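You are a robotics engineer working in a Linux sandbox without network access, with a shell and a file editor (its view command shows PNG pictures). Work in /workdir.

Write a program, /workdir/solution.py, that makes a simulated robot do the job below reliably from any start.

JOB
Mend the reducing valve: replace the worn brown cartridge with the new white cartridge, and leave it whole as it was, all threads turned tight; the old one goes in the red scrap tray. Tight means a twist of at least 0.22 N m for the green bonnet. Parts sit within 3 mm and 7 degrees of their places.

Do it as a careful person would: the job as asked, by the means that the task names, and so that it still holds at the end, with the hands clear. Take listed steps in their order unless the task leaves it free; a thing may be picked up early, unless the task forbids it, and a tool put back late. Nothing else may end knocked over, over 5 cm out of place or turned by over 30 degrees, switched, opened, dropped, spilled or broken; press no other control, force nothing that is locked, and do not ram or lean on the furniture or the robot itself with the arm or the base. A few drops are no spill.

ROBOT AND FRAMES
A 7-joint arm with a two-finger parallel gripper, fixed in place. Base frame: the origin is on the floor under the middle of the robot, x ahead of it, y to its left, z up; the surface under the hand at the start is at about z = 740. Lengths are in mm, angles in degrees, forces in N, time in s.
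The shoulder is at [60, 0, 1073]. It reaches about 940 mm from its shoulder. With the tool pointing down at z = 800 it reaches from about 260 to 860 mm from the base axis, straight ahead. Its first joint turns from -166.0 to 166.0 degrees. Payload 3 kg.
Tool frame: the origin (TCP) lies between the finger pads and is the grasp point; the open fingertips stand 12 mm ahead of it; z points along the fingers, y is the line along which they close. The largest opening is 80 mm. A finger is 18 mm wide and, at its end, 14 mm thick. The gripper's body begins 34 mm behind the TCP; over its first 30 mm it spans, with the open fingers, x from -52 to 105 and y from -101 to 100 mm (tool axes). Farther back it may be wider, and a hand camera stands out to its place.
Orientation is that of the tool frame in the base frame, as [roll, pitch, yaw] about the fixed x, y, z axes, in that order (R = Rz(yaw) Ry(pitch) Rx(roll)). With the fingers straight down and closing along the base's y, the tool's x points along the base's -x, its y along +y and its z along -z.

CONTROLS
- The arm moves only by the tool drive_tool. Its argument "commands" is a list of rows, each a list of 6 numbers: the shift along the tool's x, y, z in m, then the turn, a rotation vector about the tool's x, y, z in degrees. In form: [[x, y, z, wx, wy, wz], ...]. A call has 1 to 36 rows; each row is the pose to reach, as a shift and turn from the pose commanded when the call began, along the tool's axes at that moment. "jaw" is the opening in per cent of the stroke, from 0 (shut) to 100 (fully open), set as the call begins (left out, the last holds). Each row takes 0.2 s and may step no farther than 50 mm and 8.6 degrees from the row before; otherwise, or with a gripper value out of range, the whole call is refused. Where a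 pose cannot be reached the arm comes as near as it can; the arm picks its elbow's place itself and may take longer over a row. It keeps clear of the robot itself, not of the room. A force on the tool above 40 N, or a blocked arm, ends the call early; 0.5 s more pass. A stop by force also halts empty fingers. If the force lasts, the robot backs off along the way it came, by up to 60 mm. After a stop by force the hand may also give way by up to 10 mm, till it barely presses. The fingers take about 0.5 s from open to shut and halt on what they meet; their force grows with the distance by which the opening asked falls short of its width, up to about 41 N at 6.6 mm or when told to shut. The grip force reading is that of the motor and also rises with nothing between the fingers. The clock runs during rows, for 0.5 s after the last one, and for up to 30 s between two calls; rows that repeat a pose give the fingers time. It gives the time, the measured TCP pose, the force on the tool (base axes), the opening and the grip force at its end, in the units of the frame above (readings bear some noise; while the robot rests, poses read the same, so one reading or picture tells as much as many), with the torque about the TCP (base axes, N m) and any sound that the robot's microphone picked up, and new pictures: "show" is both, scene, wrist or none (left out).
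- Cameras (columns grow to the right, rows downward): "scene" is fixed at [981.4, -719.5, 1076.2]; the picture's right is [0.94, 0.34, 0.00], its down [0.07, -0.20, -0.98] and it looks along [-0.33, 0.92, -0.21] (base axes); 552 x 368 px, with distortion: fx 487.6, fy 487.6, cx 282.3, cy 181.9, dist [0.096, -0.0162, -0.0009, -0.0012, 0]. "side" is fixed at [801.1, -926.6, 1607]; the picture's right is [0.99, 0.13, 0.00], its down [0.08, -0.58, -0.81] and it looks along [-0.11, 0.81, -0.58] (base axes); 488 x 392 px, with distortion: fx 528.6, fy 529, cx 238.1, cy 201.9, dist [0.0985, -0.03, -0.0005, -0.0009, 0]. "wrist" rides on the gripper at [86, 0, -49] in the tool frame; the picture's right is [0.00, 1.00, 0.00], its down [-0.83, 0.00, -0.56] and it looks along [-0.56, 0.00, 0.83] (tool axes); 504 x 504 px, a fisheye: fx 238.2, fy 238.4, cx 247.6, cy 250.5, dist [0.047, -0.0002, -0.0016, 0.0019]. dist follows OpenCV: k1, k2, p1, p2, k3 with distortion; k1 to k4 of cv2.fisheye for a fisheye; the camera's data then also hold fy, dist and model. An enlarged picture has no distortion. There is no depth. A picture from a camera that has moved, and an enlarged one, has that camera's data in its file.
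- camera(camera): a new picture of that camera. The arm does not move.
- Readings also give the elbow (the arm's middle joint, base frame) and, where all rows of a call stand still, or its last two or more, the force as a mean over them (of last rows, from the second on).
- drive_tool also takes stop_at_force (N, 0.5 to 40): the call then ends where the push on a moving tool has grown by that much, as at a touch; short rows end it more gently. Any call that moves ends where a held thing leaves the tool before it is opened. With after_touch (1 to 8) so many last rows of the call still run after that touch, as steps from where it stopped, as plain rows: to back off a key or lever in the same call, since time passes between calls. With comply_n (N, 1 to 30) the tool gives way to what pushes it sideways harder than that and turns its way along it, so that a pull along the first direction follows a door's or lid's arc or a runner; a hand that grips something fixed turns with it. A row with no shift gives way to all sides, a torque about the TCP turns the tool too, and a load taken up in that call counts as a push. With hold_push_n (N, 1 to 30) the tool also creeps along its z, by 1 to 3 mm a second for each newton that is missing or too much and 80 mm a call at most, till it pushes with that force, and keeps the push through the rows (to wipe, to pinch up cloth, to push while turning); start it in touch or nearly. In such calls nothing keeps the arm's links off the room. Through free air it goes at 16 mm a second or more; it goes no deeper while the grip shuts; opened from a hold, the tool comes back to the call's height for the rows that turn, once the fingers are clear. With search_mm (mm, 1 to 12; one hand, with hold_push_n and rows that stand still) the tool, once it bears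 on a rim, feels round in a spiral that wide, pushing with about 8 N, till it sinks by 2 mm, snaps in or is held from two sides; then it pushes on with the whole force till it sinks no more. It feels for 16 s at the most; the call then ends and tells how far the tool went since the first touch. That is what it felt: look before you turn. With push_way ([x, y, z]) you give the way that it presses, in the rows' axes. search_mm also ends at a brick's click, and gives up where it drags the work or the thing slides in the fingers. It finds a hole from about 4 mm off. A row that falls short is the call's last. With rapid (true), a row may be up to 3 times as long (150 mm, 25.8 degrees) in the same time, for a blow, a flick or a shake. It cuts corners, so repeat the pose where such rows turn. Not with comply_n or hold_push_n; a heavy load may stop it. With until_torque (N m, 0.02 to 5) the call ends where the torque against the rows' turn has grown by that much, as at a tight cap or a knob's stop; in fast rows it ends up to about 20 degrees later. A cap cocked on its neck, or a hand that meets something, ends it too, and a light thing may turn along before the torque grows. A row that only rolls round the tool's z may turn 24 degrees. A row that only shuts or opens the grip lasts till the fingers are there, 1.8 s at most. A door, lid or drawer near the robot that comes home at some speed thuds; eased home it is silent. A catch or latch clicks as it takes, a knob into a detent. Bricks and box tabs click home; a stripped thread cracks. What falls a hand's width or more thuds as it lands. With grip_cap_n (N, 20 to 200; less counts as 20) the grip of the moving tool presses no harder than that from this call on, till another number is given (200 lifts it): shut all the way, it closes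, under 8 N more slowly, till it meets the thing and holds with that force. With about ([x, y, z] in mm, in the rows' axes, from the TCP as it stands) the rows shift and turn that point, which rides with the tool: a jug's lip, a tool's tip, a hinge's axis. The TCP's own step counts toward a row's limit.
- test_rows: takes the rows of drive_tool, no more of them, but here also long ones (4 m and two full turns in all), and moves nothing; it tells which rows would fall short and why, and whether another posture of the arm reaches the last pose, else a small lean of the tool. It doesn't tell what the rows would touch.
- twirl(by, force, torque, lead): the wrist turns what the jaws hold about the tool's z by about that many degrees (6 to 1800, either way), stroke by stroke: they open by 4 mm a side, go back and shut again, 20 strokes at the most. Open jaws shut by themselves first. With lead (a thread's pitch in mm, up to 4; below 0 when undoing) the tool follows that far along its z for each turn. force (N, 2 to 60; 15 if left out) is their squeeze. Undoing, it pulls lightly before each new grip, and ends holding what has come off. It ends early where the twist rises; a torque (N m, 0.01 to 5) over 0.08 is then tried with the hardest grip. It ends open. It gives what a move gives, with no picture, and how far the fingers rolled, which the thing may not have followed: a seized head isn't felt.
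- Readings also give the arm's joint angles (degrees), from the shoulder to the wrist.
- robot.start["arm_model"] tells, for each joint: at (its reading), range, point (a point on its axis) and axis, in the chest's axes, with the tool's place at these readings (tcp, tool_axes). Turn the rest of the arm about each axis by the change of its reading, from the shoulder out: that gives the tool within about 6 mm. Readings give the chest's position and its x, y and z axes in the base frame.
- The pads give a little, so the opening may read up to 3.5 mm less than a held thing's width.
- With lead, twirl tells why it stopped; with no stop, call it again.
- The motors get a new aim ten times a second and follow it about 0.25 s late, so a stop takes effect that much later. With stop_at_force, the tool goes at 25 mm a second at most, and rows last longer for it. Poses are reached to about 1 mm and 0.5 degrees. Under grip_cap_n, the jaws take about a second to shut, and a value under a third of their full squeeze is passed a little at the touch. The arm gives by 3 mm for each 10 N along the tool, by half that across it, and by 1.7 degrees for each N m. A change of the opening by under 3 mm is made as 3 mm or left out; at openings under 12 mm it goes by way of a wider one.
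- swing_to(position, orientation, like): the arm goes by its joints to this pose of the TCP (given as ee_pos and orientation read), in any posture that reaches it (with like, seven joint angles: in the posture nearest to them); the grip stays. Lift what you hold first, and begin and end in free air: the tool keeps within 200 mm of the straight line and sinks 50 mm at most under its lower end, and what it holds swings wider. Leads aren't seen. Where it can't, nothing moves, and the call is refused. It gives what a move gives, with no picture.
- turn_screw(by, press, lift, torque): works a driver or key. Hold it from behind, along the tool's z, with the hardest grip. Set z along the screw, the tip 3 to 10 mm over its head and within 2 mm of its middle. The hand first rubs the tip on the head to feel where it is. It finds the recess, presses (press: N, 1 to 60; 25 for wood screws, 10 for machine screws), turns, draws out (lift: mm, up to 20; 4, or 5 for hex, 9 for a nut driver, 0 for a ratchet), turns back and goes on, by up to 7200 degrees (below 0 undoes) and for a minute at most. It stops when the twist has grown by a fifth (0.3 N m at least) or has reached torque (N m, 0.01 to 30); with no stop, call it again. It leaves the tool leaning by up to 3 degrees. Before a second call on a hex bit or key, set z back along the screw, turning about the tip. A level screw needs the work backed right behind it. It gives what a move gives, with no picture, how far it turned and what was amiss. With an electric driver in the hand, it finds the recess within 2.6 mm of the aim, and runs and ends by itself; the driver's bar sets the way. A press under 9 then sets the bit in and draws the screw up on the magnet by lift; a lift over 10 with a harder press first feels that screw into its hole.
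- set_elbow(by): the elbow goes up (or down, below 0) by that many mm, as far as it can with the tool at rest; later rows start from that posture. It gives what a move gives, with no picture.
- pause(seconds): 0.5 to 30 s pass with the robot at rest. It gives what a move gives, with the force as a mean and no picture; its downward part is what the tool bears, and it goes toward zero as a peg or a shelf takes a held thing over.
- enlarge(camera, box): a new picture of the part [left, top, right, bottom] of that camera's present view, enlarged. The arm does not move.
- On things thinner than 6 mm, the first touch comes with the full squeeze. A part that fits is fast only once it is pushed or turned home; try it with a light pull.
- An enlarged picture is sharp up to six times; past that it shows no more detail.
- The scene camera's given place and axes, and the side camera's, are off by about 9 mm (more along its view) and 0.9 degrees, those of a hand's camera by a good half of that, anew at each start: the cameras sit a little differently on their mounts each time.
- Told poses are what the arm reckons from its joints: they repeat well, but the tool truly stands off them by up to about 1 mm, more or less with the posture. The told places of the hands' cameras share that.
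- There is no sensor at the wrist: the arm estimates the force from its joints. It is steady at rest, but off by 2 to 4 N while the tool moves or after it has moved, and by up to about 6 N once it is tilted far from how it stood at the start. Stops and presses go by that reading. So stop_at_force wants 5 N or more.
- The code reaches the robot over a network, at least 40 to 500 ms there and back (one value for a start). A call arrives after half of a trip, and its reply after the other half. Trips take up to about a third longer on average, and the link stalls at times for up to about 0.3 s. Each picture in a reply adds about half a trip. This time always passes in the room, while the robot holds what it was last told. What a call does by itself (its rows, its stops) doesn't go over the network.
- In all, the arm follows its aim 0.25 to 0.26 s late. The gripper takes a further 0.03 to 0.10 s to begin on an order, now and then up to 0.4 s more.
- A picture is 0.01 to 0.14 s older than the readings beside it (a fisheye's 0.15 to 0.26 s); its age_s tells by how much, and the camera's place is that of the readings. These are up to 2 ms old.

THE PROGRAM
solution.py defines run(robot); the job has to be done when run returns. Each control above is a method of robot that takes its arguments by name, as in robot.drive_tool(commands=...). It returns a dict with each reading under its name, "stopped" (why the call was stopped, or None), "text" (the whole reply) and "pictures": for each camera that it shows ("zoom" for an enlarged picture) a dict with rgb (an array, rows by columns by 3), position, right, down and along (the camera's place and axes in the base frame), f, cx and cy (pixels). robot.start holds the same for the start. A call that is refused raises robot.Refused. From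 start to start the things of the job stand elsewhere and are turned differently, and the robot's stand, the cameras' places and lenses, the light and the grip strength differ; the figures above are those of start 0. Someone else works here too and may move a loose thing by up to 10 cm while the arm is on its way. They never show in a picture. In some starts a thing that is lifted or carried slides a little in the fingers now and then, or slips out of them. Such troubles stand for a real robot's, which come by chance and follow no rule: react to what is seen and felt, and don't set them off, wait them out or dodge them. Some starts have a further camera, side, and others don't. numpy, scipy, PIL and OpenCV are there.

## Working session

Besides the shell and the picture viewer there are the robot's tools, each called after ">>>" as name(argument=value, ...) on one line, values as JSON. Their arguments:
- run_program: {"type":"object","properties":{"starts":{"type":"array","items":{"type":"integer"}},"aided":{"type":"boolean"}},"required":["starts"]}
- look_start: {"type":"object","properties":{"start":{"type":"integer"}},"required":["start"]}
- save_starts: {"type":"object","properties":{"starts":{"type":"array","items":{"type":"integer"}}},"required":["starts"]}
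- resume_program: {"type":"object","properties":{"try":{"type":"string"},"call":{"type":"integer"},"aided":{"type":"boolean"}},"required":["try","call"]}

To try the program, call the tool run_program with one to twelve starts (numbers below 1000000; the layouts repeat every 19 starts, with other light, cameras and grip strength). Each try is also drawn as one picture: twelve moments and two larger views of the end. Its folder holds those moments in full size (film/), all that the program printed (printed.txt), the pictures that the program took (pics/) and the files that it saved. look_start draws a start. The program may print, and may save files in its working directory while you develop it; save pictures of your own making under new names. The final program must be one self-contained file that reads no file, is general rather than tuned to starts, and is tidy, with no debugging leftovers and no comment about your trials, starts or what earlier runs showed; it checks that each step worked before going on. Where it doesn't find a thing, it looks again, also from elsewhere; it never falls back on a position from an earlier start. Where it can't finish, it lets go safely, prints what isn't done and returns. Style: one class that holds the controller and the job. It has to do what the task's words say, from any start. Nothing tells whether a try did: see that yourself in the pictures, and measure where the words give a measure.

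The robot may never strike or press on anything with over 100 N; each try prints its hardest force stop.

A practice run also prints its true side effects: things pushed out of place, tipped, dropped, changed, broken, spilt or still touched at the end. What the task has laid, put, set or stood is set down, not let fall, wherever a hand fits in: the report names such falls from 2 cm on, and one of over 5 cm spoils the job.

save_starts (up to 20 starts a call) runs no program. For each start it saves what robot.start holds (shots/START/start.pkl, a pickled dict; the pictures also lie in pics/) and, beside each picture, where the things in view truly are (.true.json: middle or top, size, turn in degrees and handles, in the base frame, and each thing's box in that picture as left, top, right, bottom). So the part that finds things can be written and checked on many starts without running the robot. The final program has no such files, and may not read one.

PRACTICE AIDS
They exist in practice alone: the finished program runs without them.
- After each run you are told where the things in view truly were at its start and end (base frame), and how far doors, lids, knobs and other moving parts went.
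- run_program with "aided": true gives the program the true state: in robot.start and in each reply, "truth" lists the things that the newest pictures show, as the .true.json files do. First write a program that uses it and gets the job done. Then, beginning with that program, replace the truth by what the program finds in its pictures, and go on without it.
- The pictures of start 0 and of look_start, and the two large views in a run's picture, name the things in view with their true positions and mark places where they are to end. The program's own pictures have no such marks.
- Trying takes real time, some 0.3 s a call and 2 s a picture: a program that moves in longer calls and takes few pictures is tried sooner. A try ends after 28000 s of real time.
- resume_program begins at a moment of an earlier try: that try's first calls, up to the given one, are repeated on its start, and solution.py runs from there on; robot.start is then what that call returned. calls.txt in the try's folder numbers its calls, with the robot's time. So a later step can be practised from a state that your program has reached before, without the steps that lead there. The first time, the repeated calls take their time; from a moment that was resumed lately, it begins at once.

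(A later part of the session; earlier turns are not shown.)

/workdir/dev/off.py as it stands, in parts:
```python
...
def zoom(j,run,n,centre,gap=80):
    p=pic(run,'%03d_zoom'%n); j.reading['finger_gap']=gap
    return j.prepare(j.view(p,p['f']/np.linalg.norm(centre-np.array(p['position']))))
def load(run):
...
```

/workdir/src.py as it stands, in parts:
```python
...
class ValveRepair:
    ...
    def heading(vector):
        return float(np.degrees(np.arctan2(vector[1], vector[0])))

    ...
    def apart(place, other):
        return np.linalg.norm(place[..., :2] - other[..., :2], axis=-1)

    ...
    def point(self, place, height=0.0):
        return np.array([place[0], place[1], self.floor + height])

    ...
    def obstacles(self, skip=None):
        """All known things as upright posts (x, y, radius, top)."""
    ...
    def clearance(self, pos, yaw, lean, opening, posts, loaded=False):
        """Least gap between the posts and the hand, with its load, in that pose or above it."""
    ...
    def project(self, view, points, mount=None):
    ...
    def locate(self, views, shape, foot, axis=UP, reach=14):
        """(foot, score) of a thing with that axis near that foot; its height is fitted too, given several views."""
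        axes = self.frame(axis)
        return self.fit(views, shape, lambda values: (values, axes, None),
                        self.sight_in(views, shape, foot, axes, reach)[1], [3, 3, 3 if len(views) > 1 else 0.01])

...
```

View /workdir/pics/ends059.png

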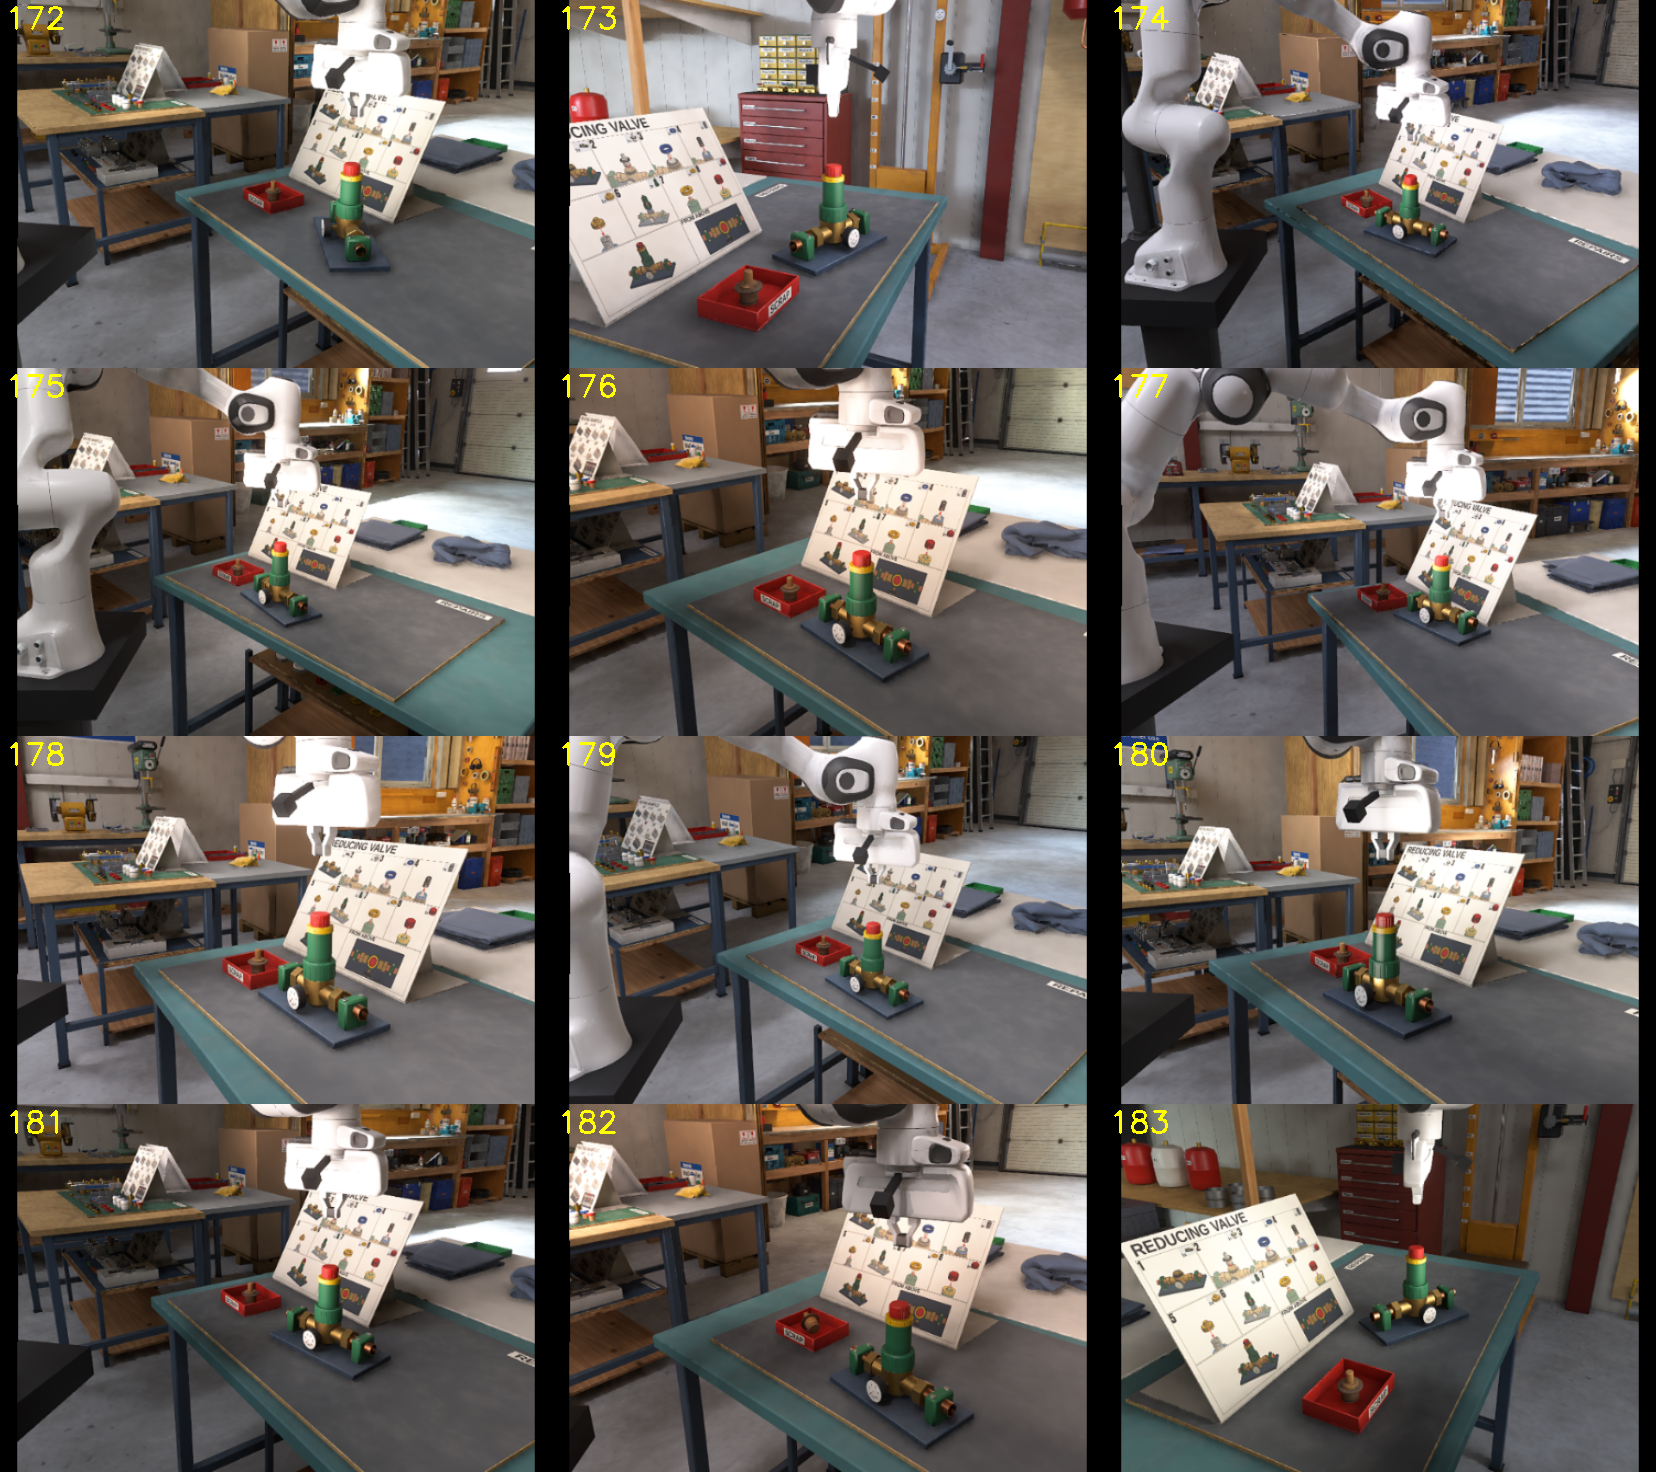

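>>> run_program(starts=[184,185,186,187,188,189,190])

```text
start 184: the program ran to its end; ended at 950 s after 449 calls; force stops 1, the hardest at 51 N; side effects: none; picture: runs/060_start184/film.png
truly, at the start (base frame, mm): reducing valve body middle [709.0, 205.0, 788.0], turned -53.0 degrees; white cartridge middle [854.0, 110.0, 775.0], turned 24.0 degrees; yellow scale ring middle [709.0, 205.0, 898.0], turned -53.0 degrees; green bonnet middle [709.0, 205.0, 864.0], turned -53.0 degrees; red setting knob middle [709.0, 205.0, 913.0], turned -53.0 degrees; red scrap tray top [491.0, 414.0, 753.0], turned -47.0 degrees
truly, at the end (base frame, mm): reducing valve body middle [709.0, 205.0, 788.0], turned -53.0 degrees; white cartridge middle [710.0, 205.0, 829.0], turned 34.0 degrees; yellow scale ring middle [709.0, 205.0, 898.0], turned -82.0 degrees; green bonnet middle [709.0, 205.0, 864.0], turned -126.0 degrees; red setting knob middle [709.0, 205.0, 913.0], turned -38.0 degrees; worn brown cartridge middle [492.0, 416.0, 779.0], turned -26.0 degrees; red scrap tray top [491.0, 414.0, 753.0], turned -47.0 degrees; grey kitting board middle [745.0, 281.0, 744.0], turned -47.0 degrees; leaflet middle [725.0, 535.0, 882.0], turned -47.0 degrees; red scrap tray middle [491.0, 414.0, 764.0], turned -47.0 degrees
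Setback: the arm was stopped on its way.
Done: the new cartridge is in, the valve is whole and tight, and the worn one is in the tray.

start 185: the program ran to its end; ended at 1380 s after 591 calls; force stops 0; side effects: none; picture: runs/060_start185/film.png
truly, at the start (base frame, mm): reducing valve body middle [629.0, 142.0, 788.0], turned -41.0 degrees; white cartridge middle [836.0, 93.0, 775.0], turned -22.0 degrees; yellow scale ring middle [629.0, 142.0, 898.0], turned -41.0 degrees; green bonnet middle [629.0, 142.0, 864.0], turned -41.0 degrees; red setting knob middle [629.0, 142.0, 913.0], turned -41.0 degrees; red scrap tray top [470.0, 362.0, 753.0], turned -47.0 degrees
truly, at the end (base frame, mm): reducing valve body middle [629.0, 142.0, 788.0], turned -41.0 degrees; white cartridge middle [630.0, 142.0, 829.0], turned -15.0 degrees; yellow scale ring middle [629.0, 141.0, 898.0], turned -42.0 degrees; green bonnet middle [629.0, 142.0, 864.0], turned -171.0 degrees; red setting knob middle [629.0, 142.0, 913.0], turned -42.0 degrees; worn brown cartridge middle [469.0, 365.0, 779.0], turned -14.0 degrees; red scrap tray top [470.0, 363.0, 753.0], turned -47.0 degrees; grey kitting board middle [724.0, 232.0, 744.0], turned -47.0 degrees; red scrap tray middle [470.0, 363.0, 764.0], turned -47.0 degrees; leaflet middle [702.0, 486.0, 882.0], turned -47.0 degrees
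Setback: the bonnet slipped.
Setback: the fingers missed the bonnet.
Setback: the bonnet slipped.
Setback: the slip ring is not at its place.
Setback: the fingers missed the slip ring.
Done: the new cartridge is in, the valve is whole and tight, and the worn one is in the tray.

start 186: the program ran to its end; ended at 852 s after 421 calls; force stops 0; side effects: none; picture: runs/060_start186/film.png
truly, at the start (base frame, mm): reducing valve body middle [632.0, 269.0, 788.0], turned -77.0 degrees; white cartridge middle [717.0, 26.0, 775.0], turned 51.0 degrees; yellow scale ring middle [632.0, 269.0, 898.0], turned -77.0 degrees; green bonnet middle [632.0, 269.0, 864.0], turned -77.0 degrees; red setting knob middle [632.0, 269.0, 913.0], turned -77.0 degrees; red scrap tray top [456.0, 418.0, 753.0], turned -44.0 degrees
truly, at the end (base frame, mm): reducing valve body middle [632.0, 269.0, 788.0], turned -77.0 degrees; white cartridge middle [633.0, 269.0, 829.0], turned 74.0 degrees; yellow scale ring middle [633.0, 269.0, 898.0], turned -77.0 degrees; green bonnet middle [632.0, 269.0, 864.0], turned -116.0 degrees; red setting knob middle [632.0, 269.0, 913.0], turned -153.0 degrees; worn brown cartridge middle [455.0, 419.0, 779.0], turned -55.0 degrees; red scrap tray top [456.0, 418.0, 753.0], turned -44.0 degrees; grey kitting board middle [716.0, 299.0, 744.0], turned -44.0 degrees; leaflet middle [682.0, 552.0, 882.0], turned -44.0 degrees; red scrap tray middle [456.0, 418.0, 764.0], turned -44.0 degrees
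Setback: the bonnet is not at its place.
Done: the new cartridge is in, the valve is whole and tight, and the worn one is in the tray.

start 187: the program ran to its end; ended at 889 s after 415 calls; force stops 0; side effects: none; picture: runs/060_start187/film.png
truly, at the start (base frame, mm): reducing valve body middle [667.0, 209.0, 788.0], turned -77.0 degrees; white cartridge middle [858.0, -73.0, 775.0], turned 75.0 degrees; yellow scale ring middle [667.0, 209.0, 898.0], turned -77.0 degrees; green bonnet middle [667.0, 209.0, 864.0], turned -77.0 degrees; red setting knob middle [667.0, 209.0, 913.0], turned -77.0 degrees; red scrap tray top [536.0, 390.0, 753.0], turned -48.0 degrees; red scrap tray middle [536.0, 390.0, 764.0], turned -48.0 degrees
truly, at the end (base frame, mm): reducing valve body middle [667.0, 210.0, 788.0], turned -77.0 degrees; white cartridge middle [668.0, 210.0, 829.0], turned 102.0 degrees; yellow scale ring middle [668.0, 210.0, 898.0], turned -77.0 degrees; green bonnet middle [667.0, 210.0, 864.0], turned -154.0 degrees; red setting knob middle [667.0, 210.0, 913.0], turned -78.0 degrees; worn brown cartridge middle [536.0, 391.0, 779.0], turned -55.0 degrees; red scrap tray top [536.0, 390.0, 753.0], turned -48.0 degrees; grey kitting board middle [787.0, 254.0, 744.0], turned -48.0 degrees; red scrap tray middle [536.0, 390.0, 764.0], turned -48.0 degrees; leaflet middle [771.0, 508.0, 882.0], turned -48.0 degrees
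Done: the new cartridge is in, the valve is whole and tight, and the worn one is in the tray.

start 188: the program ran to its end; ended at 928 s after 444 calls; force stops 0; side effects: none; picture: runs/060_start188/film.png
truly, at the start (base frame, mm): reducing valve body middle [682.0, 154.0, 788.0], turned -36.0 degrees; white cartridge middle [830.0, 205.0, 775.0], turned 154.0 degrees; yellow scale ring middle [682.0, 154.0, 898.0], turned -36.0 degrees; green bonnet middle [682.0, 154.0, 864.0], turned -36.0 degrees; red setting knob middle [682.0, 154.0, 913.0], turned -36.0 degrees; red scrap tray top [532.0, 389.0, 753.0], turned -41.0 degrees; red scrap tray middle [532.0, 389.0, 764.0], turned -41.0 degrees
truly, at the end (base frame, mm): reducing valve body middle [682.0, 154.0, 788.0], turned -36.0 degrees; white cartridge middle [683.0, 154.0, 829.0], turned 124.0 degrees; yellow scale ring middle [682.0, 154.0, 898.0], turned -6.0 degrees; green bonnet middle [682.0, 154.0, 864.0], turned -106.0 degrees; red setting knob middle [682.0, 154.0, 913.0], turned -36.0 degrees; worn brown cartridge middle [533.0, 390.0, 779.0], turned -10.0 degrees; red scrap tray top [532.0, 389.0, 753.0], turned -41.0 degrees; grey kitting board middle [798.0, 281.0, 744.0], turned -41.0 degrees; red scrap tray middle [532.0, 389.0, 764.0], turned -41.0 degrees; leaflet middle [753.0, 533.0, 882.0], turned -41.0 degrees
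Setback: the slip ring is not at its place.
Done: the new cartridge is in, the valve is whole and tight, and the worn one is in the tray.

start 189: the program ran to its end; ended at 852 s after 395 calls; force stops 0; side effects: none; picture: runs/060_start189/film.png
truly, at the start (base frame, mm): reducing valve body middle [658.0, 261.0, 788.0], turned -47.0 degrees; white cartridge middle [730.0, 55.0, 775.0], turned -173.0 degrees; yellow scale ring middle [658.0, 261.0, 898.0], turned -47.0 degrees; green bonnet middle [658.0, 261.0, 864.0], turned -47.0 degrees; red setting knob middle [658.0, 261.0, 913.0], turned -47.0 degrees; red scrap tray top [446.0, 481.0, 753.0], turned -49.0 degrees; red scrap tray middle [446.0, 481.0, 764.0], turned -49.0 degrees
truly, at the end (base frame, mm): reducing valve body middle [658.0, 261.0, 788.0], turned -47.0 degrees; white cartridge middle [658.0, 262.0, 829.0], turned -155.0 degrees; yellow scale ring middle [658.0, 262.0, 898.0], turned -17.0 degrees; green bonnet middle [658.0, 261.0, 864.0], turned -117.0 degrees; red setting knob middle [658.0, 261.0, 913.0], turned -44.0 degrees; worn brown cartridge middle [447.0, 483.0, 779.0], turned -19.0 degrees; red scrap tray top [446.0, 481.0, 753.0], turned -49.0 degrees; grey kitting board middle [694.0, 338.0, 744.0], turned -49.0 degrees; leaflet middle [684.0, 593.0, 882.0], turned -49.0 degrees; red scrap tray middle [446.0, 481.0, 764.0], turned -49.0 degrees
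Done: the new cartridge is in, the valve is whole and tight, and the worn one is in the tray.

start 190: the program ran to its end; ended at 834 s after 410 calls; force stops 0; side effects: none; picture: runs/060_start190/film.png
truly, at the start (base frame, mm): reducing valve body middle [762.0, 156.0, 788.0], turned -39.0 degrees; white cartridge middle [910.0, -138.0, 775.0], turned -7.0 degrees; yellow scale ring middle [762.0, 156.0, 898.0], turned -39.0 degrees; green bonnet middle [762.0, 156.0, 864.0], turned -39.0 degrees; red setting knob middle [762.0, 156.0, 913.0], turned -39.0 degrees; red scrap tray top [547.0, 301.0, 753.0], turned -45.0 degrees; red scrap tray middle [547.0, 301.0, 764.0], turned -45.0 degrees
truly, at the end (base frame, mm): reducing valve body middle [762.0, 156.0, 788.0], turned -39.0 degrees; white cartridge middle [763.0, 156.0, 829.0], turned -47.0 degrees; yellow scale ring middle [762.0, 156.0, 898.0], turned -38.0 degrees; green bonnet middle [762.0, 156.0, 864.0], turned -112.0 degrees; red setting knob middle [762.0, 156.0, 913.0], turned -84.0 degrees; worn brown cartridge middle [547.0, 302.0, 779.0], turned -21.0 degrees; red scrap tray top [547.0, 301.0, 753.0], turned -45.0 degrees; grey kitting board middle [806.0, 178.0, 744.0], turned -45.0 degrees; leaflet middle [776.0, 432.0, 882.0], turned -45.0 degrees; red scrap tray middle [547.0, 301.0, 764.0], turned -45.0 degrees
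Done: the new cartridge is in, the valve is whole and tight, and the worn one is in the tray.
```

```bash
cd /workdir; grep -vE "^[0-9]+ [0-9.]+ s (drive_tool|camera|enlarge)$" runs/060_start184/calls.txt | head -40 | cut -c1-250; python3 - <<'E'
import glob,json,os,numpy as np
np.set_printoptions(precision=0,suppress=True)
T={int(l.split()[0]):l.split()[1] for l in open('runs/060_start184/calls.txt')}
for f in sorted(glob.glob('runs/060_start184/pics/*.json')):
    n=os.path.basename(f)[:-5]; p=json.load(open(f)); print(n,T.get(int(n[:3])),np.array(p['position']),end=' | ')
E
```

```text
000_scene None [-260.  223. 1140.] | 000_side None [ 565. -483. 1470.] | 000_wrist None [ 313.   -4. 1176.] | 004_wrist 8.2 [ 374.  314. 1169.] | 006_wrist 11.6 [ 476.  152. 1168.] | 009_wrist 16.2 [ 501.  -38. 1168.] | 011_zoom 19.5 [ 636.  261. 1012.] | 014_zoom 25.4 [ 626.  157. 1052.] | 016_zoom 31.6 [ 725.  121. 1013.] | 019_zoom 47.5 [ 785.  207. 1037.] | 027_zoom 64.7 [898. 103. 895.] | 030_zoom 67.4 [767.  33. 894.] | 034_zoom 76.6 [772. 182. 895.] | 037_zoom 87.9 [ 668.  130. 1013.] | 054_zoom 124.2 [576.  55. 859.] | 057_zoom 127.4 [ 668.  129. 1003.] | 075_zoom 168.0 [464. 189. 860.] | 077_zoom 172.6 [ 669.  130. 1003.] | 130_zoom 297.1 [596.   8. 930.] | 133_zoom 301.8 [669. 128. 975.] | 149_zoom 335.2 [760. -38. 858.] | 151_zoom 336.9 [669. 129. 960.] | 167_zoom 373.2 [598. 299. 866.] | 169_zoom 375.1 [669. 128. 944.] | 186_zoom 416.1 [748. -69. 860.] | 188_zoom 417.9 [669. 130. 945.] | 198_wrist 436.7 [515. 389. 987.] | 206_zoom 451.0 [488. 331. 888.] | 208_wrist 455.0 [515. 391. 987.] | 211_zoom 461.2 [796.  36. 861.] | 226_zoom 495.7 [ 738. -124.  860.] | 229_zoom 500.2 [ 745. -116.  884.] | 239_zoom 525.3 [668. 129. 939.] | 240_zoom 525.5 [668. 129. 939.] | 248_zoom 542.2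 [656. 274. 942.] | 250_zoom 547.8 [675. 126. 943.] | 252_zoom 551.5 [794. 218. 942.] | 266_zoom 582.4 [727. -71. 859.] | 274_wrist 599.2 [ 373.  315. 1168.] | 276_wrist 601.7 [ 477.  152. 1168.] | 278_wrist 605.6 [ 502.  -38. 1168.] | 280_zoom 608.8 [626. 130. 926.] | 283_zoom 617.5 [613. -20. 927.] | 285_zoom 620.8 [748.  42. 928.] | 288_zoom 625.2 [776. -71. 814.] | 304_zoom 654.5 [ 737. -126.  814.] | 306_zoom 657.7 [ 746. -117.  859.] | 315_zoom 678.1 [670. 130. 932.] | 316_zoom 680.2 [670. 130. 932.] | 323_zoom 692.4 [656. 274. 945.] | 325_zoom 697.1 [676. 127. 945.] | 327_zoom 700.3 [794. 218. 946.] | 330_zoom 703.7 [619. 292. 867.] | 340_zoom 724.9 [670. 132. 948.] | 341_zoom 725.2 [670. 132. 948.] | 348_zoom 743.6 [656. 275. 960.] | 350_zoom 746.8 [675. 127. 960.] | 353_zoom 750.1 [794. 218. 961.] | 356_zoom 758.2 [723.  78. 858.] | 365_zoom 778.0 [669. 130. 948.] | 366_zoom 779.0 [669. 130. 947.] | 374_zoom 798.7 [656. 274. 983.] | 376_zoom 804.0 [675. 126. 983.] | 378_zoom 808.1 [794. 216. 983.] | 380_zoom 813.6 [613. -14. 930.] | 388_zoom 834.4 [ 669.  131. 1024.] | 389_zoom 835.4 [ 669.  131. 1024.] | 398_zoom 852.9 [ 656.  274. 1008.] | 400_zoom 856.5 [ 676.  127. 1009.] | 402_zoom 860.4 [ 794.  217. 1010.] | 444_zoom 936.0 [ 656.  274. 1001.] | 446_zoom 941.7 [ 678.  127. 1001.] | 448_zoom 948.0 [ 794.  218. 1001.] | 451_zoom None [481. 146. 860.] | 461_zoom None [669. 129. 991.] | 462_zoom None [669. 129. 991.] | 469_zoom None [ 656.  273. 1009.] | 471_zoom None [ 677.  126. 1009.] | 473_zoom None [ 795.  217. 1009.] | 476_zoom None [556.  63. 860.] | 485_zoom None [669. 129. 991.] | 486_zoom None [669. 129. 992.] | 493_zoom None [ 656.  274. 1022.] | 495_zoom None [ 675.  128. 1022.] | 497_zoom None [ 793.  218. 1021.] | 
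```

View /workdir/runs/060_start184/film.png

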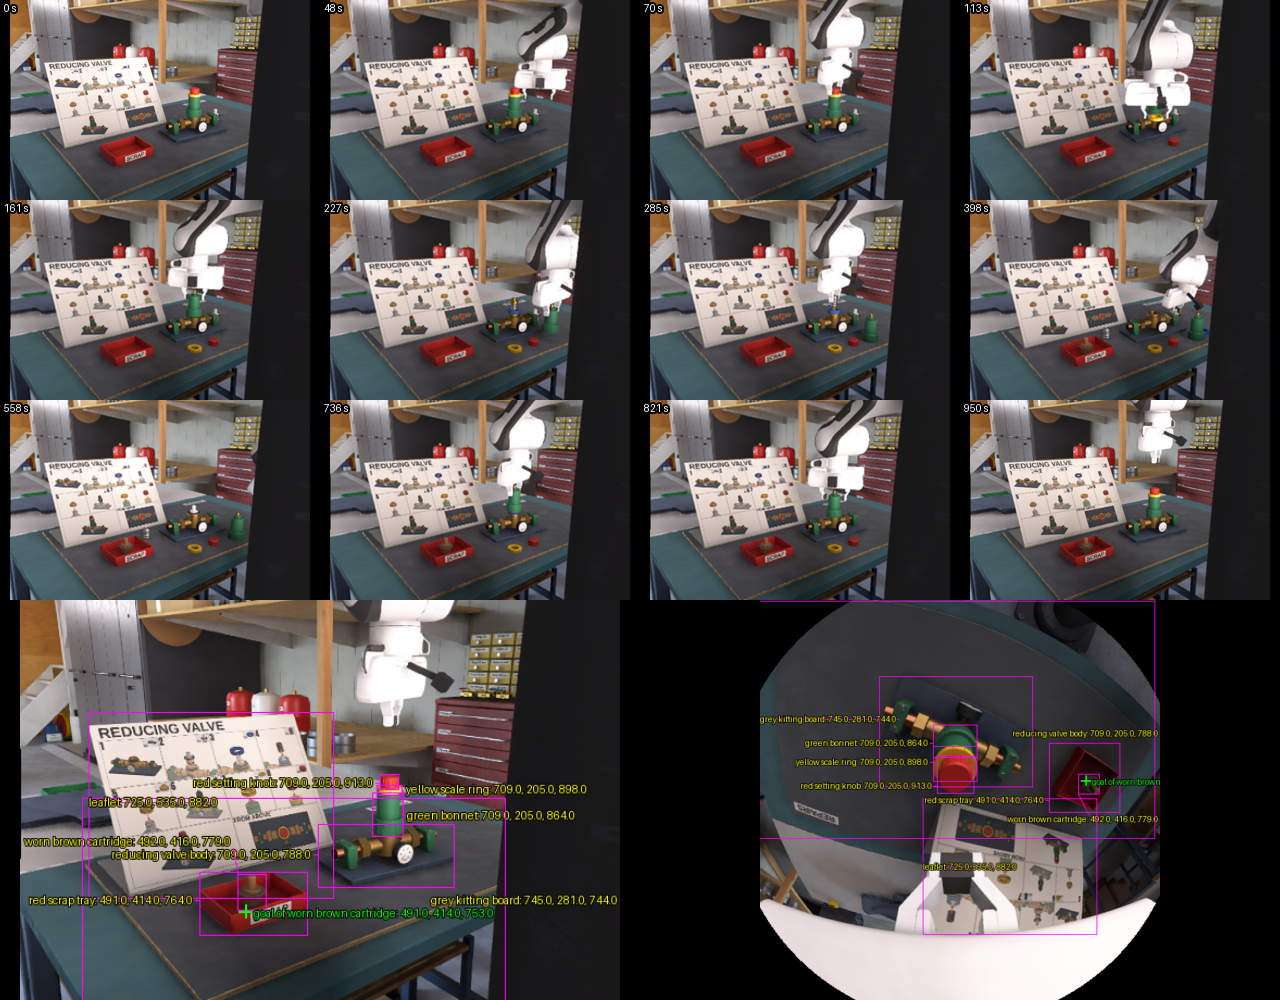

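```bash
cd /workdir; awk '$2>478 && $2<612' runs/060_start184/calls.txt | tr '\n' ';' ; echo; cat dev/y8.py; python3 - <<'E'
import cv2,numpy as np
r='runs/060_start184/pics/'
ims=[cv2.resize(cv2.imread(r+n+'.png'),(450,450)) for n in('186_zoom','226_zoom','229_zoom','266_zoom','274_wrist','278_wrist','288_zoom','304_zoom')]
for im,n in zip(ims,('186','226','229','266','274','278','288','304')): cv2.putText(im,n,(5,28),0,1,(0,255,255),2)
cv2.imwrite('pics/m184.png',np.vstack([np.hstack(ims[:4]),np.hstack(ims[4:])]))
E
```

```text
219 478.2 s drive_tool;220 479.5 s drive_tool;221 485.4 s drive_tool;222 486.7 s drive_tool;223 490.6 s drive_tool;224 494.1 s drive_tool;225 494.3 s enlarge;226 495.7 s drive_tool;227 497.8 s drive_tool;228 498.9 s drive_tool;229 500.2 s drive_tool;230 502.6 s drive_tool;231 508.6 s drive_tool;232 508.7 s camera;233 511.7 s drive_tool;234 511.9 s camera;235 515.0 s drive_tool;236 515.2 s camera;237 521.9 s drive_tool;238 522.1 s enlarge;239 525.3 s drive_tool;240 525.5 s enlarge;241 528.5 s drive_tool;242 528.6 s enlarge;243 533.7 s drive_tool;244 537.3 s drive_tool;245 537.5 s enlarge;246 539.1 s drive_tool;247 541.1 s drive_tool;248 542.2 s drive_tool;249 543.5 s drive_tool;250 547.8 s drive_tool;251 549.4 s drive_tool;252 551.5 s drive_tool;253 557.7 s drive_tool;254 561.7 s drive_tool;255 565.5 s drive_tool;256 566.6 s drive_tool;257 569.1 s drive_tool;258 570.6 s drive_tool;259 572.1 s drive_tool;260 572.2 s enlarge;261 574.9 s drive_tool;262 575.1 s enlarge;263 576.9 s drive_tool;264 579.0 s drive_tool;265 580.1 s drive_tool;266 582.4 s drive_tool;267 584.1 s drive_tool;268 586.1 s drive_tool;269 590.4 s drive_tool;270 590.6 s enlarge;271 590.9 s enlarge;272 592.4 s drive_tool;273 593.6 s drive_tool;274 599.2 s drive_tool;275 600.6 s drive_tool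;276 601.7 s drive_tool;277 605.4 s drive_tool;278 605.6 s enlarge;279 608.6 s drive_tool;280 608.8 s enlarge;281 611.8 s drive_tool;282 611.9 s enlarge;
class Resume(Debug):
    def explore(s):
        vars(s).update(_pk.load(open('/workdir/dev/st139.pkl','rb'))); s.spare_place=s.point([742,253])
        s.stack=[s.parts[n] for n in ('new','slip','spring')]
        for n,xy,z in (('bonnet',(474,376),0),('scale',(626,288),0),('knob',(551,338),0),('worn',(447,538),4)): s.parts[n].foot=s.point(xy,z)
JOB=Resume
```

View /workdir/pics/m184.png

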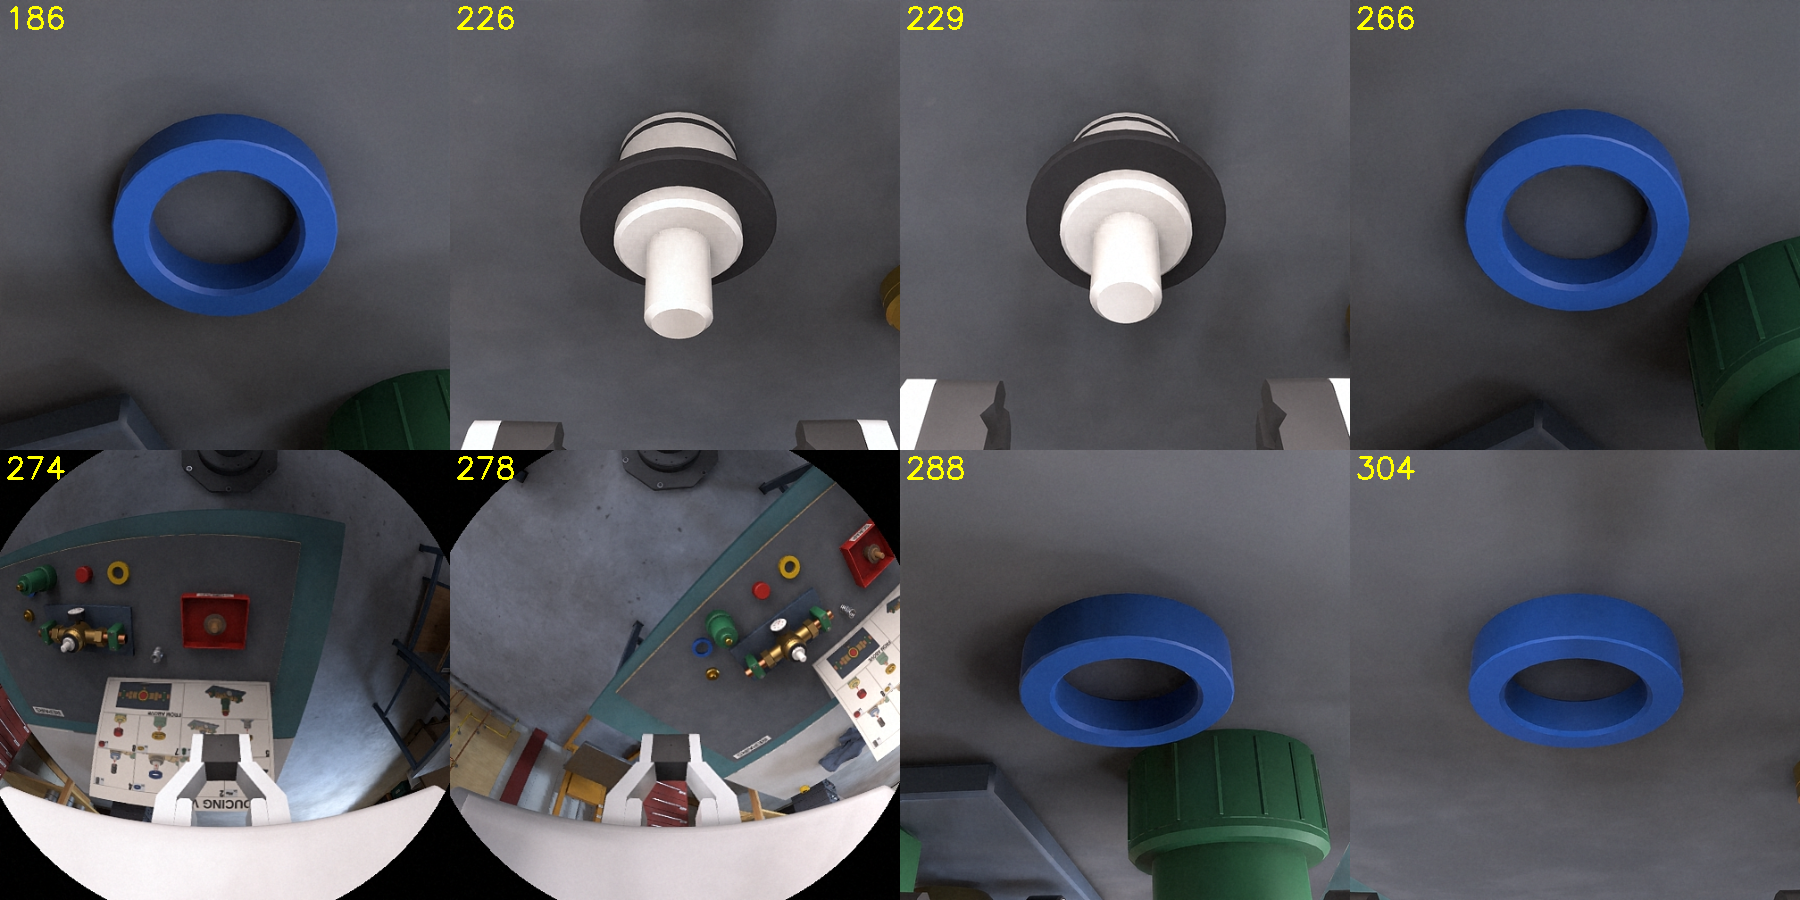

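>>> save_starts(starts=[184])

```text
shots/184: start.pkl, pics/000_scene.true.json, pics/000_wrist.true.json, pics/000_side.true.json
```

```bash
cd /workdir; cat > /tmp/t.py <<'E'
import sys; sys.path.insert(0,'/workdir/dev')
from off import *
run='runs/060_start184'; j=load(run); b=j.parts['bonnet']; s=j.parts['slip']
def tool(v): return v.pos, j.heading(-v.rot[:,0])
v=zoom(j,run,130,j.point((650,70),49),63); g=v.pos.copy(); print('tool',tool(v)); B0=j.locate([v],b,j.point(g))[0]; print('bonnet parked',j.locate([v],b,j.point(g)))
v=zoom(j,run,380,j.point((660,55),49),71); g=v.pos.copy(); B1=j.locate([v],b,j.point(g))[0]; print('bonnet later',j.locate([v],b,j.point(g)))
ims=[]
for n in (186,266):
    v=zoom(j,run,n,j.point((720,10),5),72); print(n,'tool',tool(v),'ring',j.locate([v],s,j.point(v.pos)))
    im=v.rgb.copy()
    for B,c in ((B0,(255,255,0)),(B1,(255,0,255))):
        a=np.radians(np.arange(0,360,4))
        for h in (0,26.5):
            for u in j.project(v,B+np.c_[29.1*np.cos(a),29.1*np.sin(a),h+0*a]): cv2.circle(im,(int(u[0]),int(u[1])),2,c,-1)
    ims.append(cv2.resize(im,(600,600)))
    S=j.locate([v],s,j.point(v.pos))[0]
cv2.imwrite('pics/m184b.png',np.hstack(ims)[...,::-1])
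yaw=tool(v)[1]
for name,B in(('parked',B0),('later',B1)):
    b.foot=B; posts=j.obstacles(); posts=posts[j.apart(posts,B)<1]; b.foot=None
    print(name,[ (z,round(j.clearance(j.point(S,z),yaw,0,64,posts),1)) for z in (62,45,30,20,13)])
E
python3 /tmp/t.py
```

```text
mount True [-0.1  3.3 -5.7 -0.1  0.1  0.1] [708.8 205.5]
tool (array([649.6,  76.1, 881.5]), 52.09558661916223)
bonnet parked (array([649.9,  75.6, 749. ]), 0.698866897319422)
bonnet later (array([669.4,  50.1, 749. ]), 0.6841039228487072)
186 tool (array([725.2,  14. , 811.8]), 105.92162227535914) ring (array([725.3,  13.9, 749. ]), 0.7038077043413289)
266 tool (array([726.3,  15.3, 810.4]), 90.87084449094529) ring (array([725.4,  13.3, 749. ]), 0.7593437019632375)
parked [(62, np.float64(20.9)), (45, np.float64(20.9)), (30, np.float64(20.9)), (20, np.float64(14.9)), (13, np.float64(14.9))]
later [(62, np.float64(6.6)), (45, np.float64(2.0)), (30, np.float64(-4.8)), (20, np.float64(-4.8)), (13, np.float64(-4.8))]
```

View /workdir/pics/m184b.png

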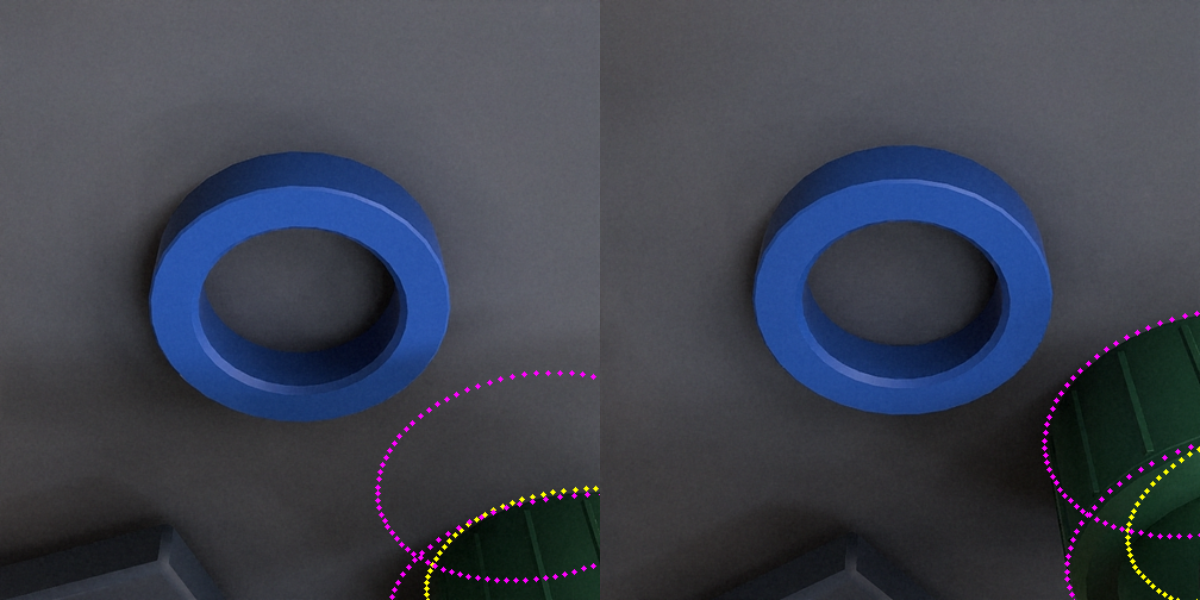

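```bash
cd /workdir; python3 - <<'E'
import cv2,glob,numpy as np
ims=[]
for d in sorted(glob.glob('runs/060_start*')):
    f=sorted(glob.glob(d+'/film/11_*.png'))[0]; im=cv2.resize(cv2.imread(f),(552,368))
    cv2.putText(im,d[-3:],(5,28),0,1,(0,255,255),2); ims.append(im)
ims+=[ims[0]*0]*2
cv2.imwrite('pics/ends060.png',np.vstack([np.hstack(ims[i:i+3]) for i in range(0,9,3)]))
E
cat runs/059_*/printed.txt runs/060_*/printed.txt | sort | uniq -c; echo "tries with a slip: $(grep -l slipped runs/059_*/printed.txt runs/060_*/printed.txt | wc -l)"; for d in runs/059_* runs/060_*; do cmp -s solution.py $d/solution.py || echo "differs: $d"; done; grep -nE "open\(|pickle|truth|Debug|imwrite" solution.py; grep -c "^class " solution.py
```

```text
     19 Done: the new cartridge is in, the valve is whole and tight, and the worn one is in the tray.
      1 Setback: the arm was stopped on its way.
      1 Setback: the bonnet is not at its place.
      5 Setback: the bonnet slipped.
      1 Setback: the fingers missed the bonnet.
      1 Setback: the fingers missed the slip ring.
      1 Setback: the fingers missed the worn cartridge.
      1 Setback: the new cartridge slipped.
      3 Setback: the slip ring is not at its place.
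      1 Setback: the slip ring slipped.
      2 Setback: the worn cartridge slipped.
tries with a slip: 5
1
```

View /workdir/pics/ends060.png

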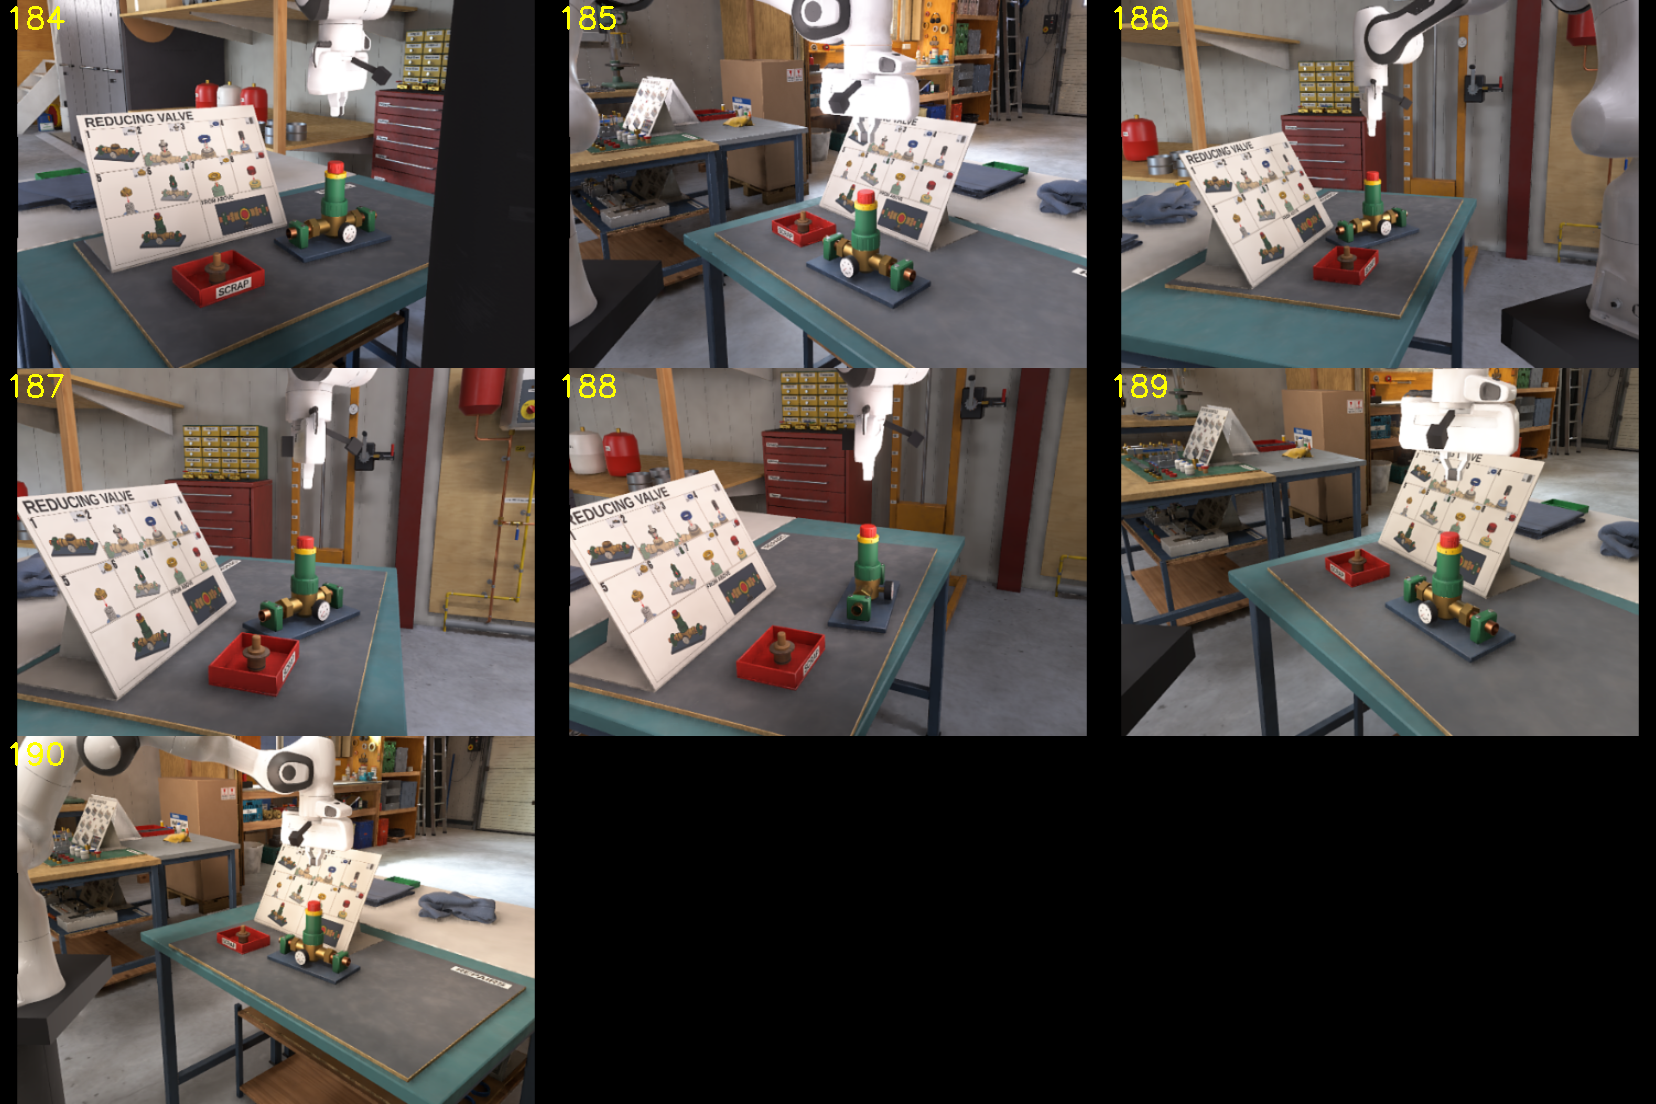

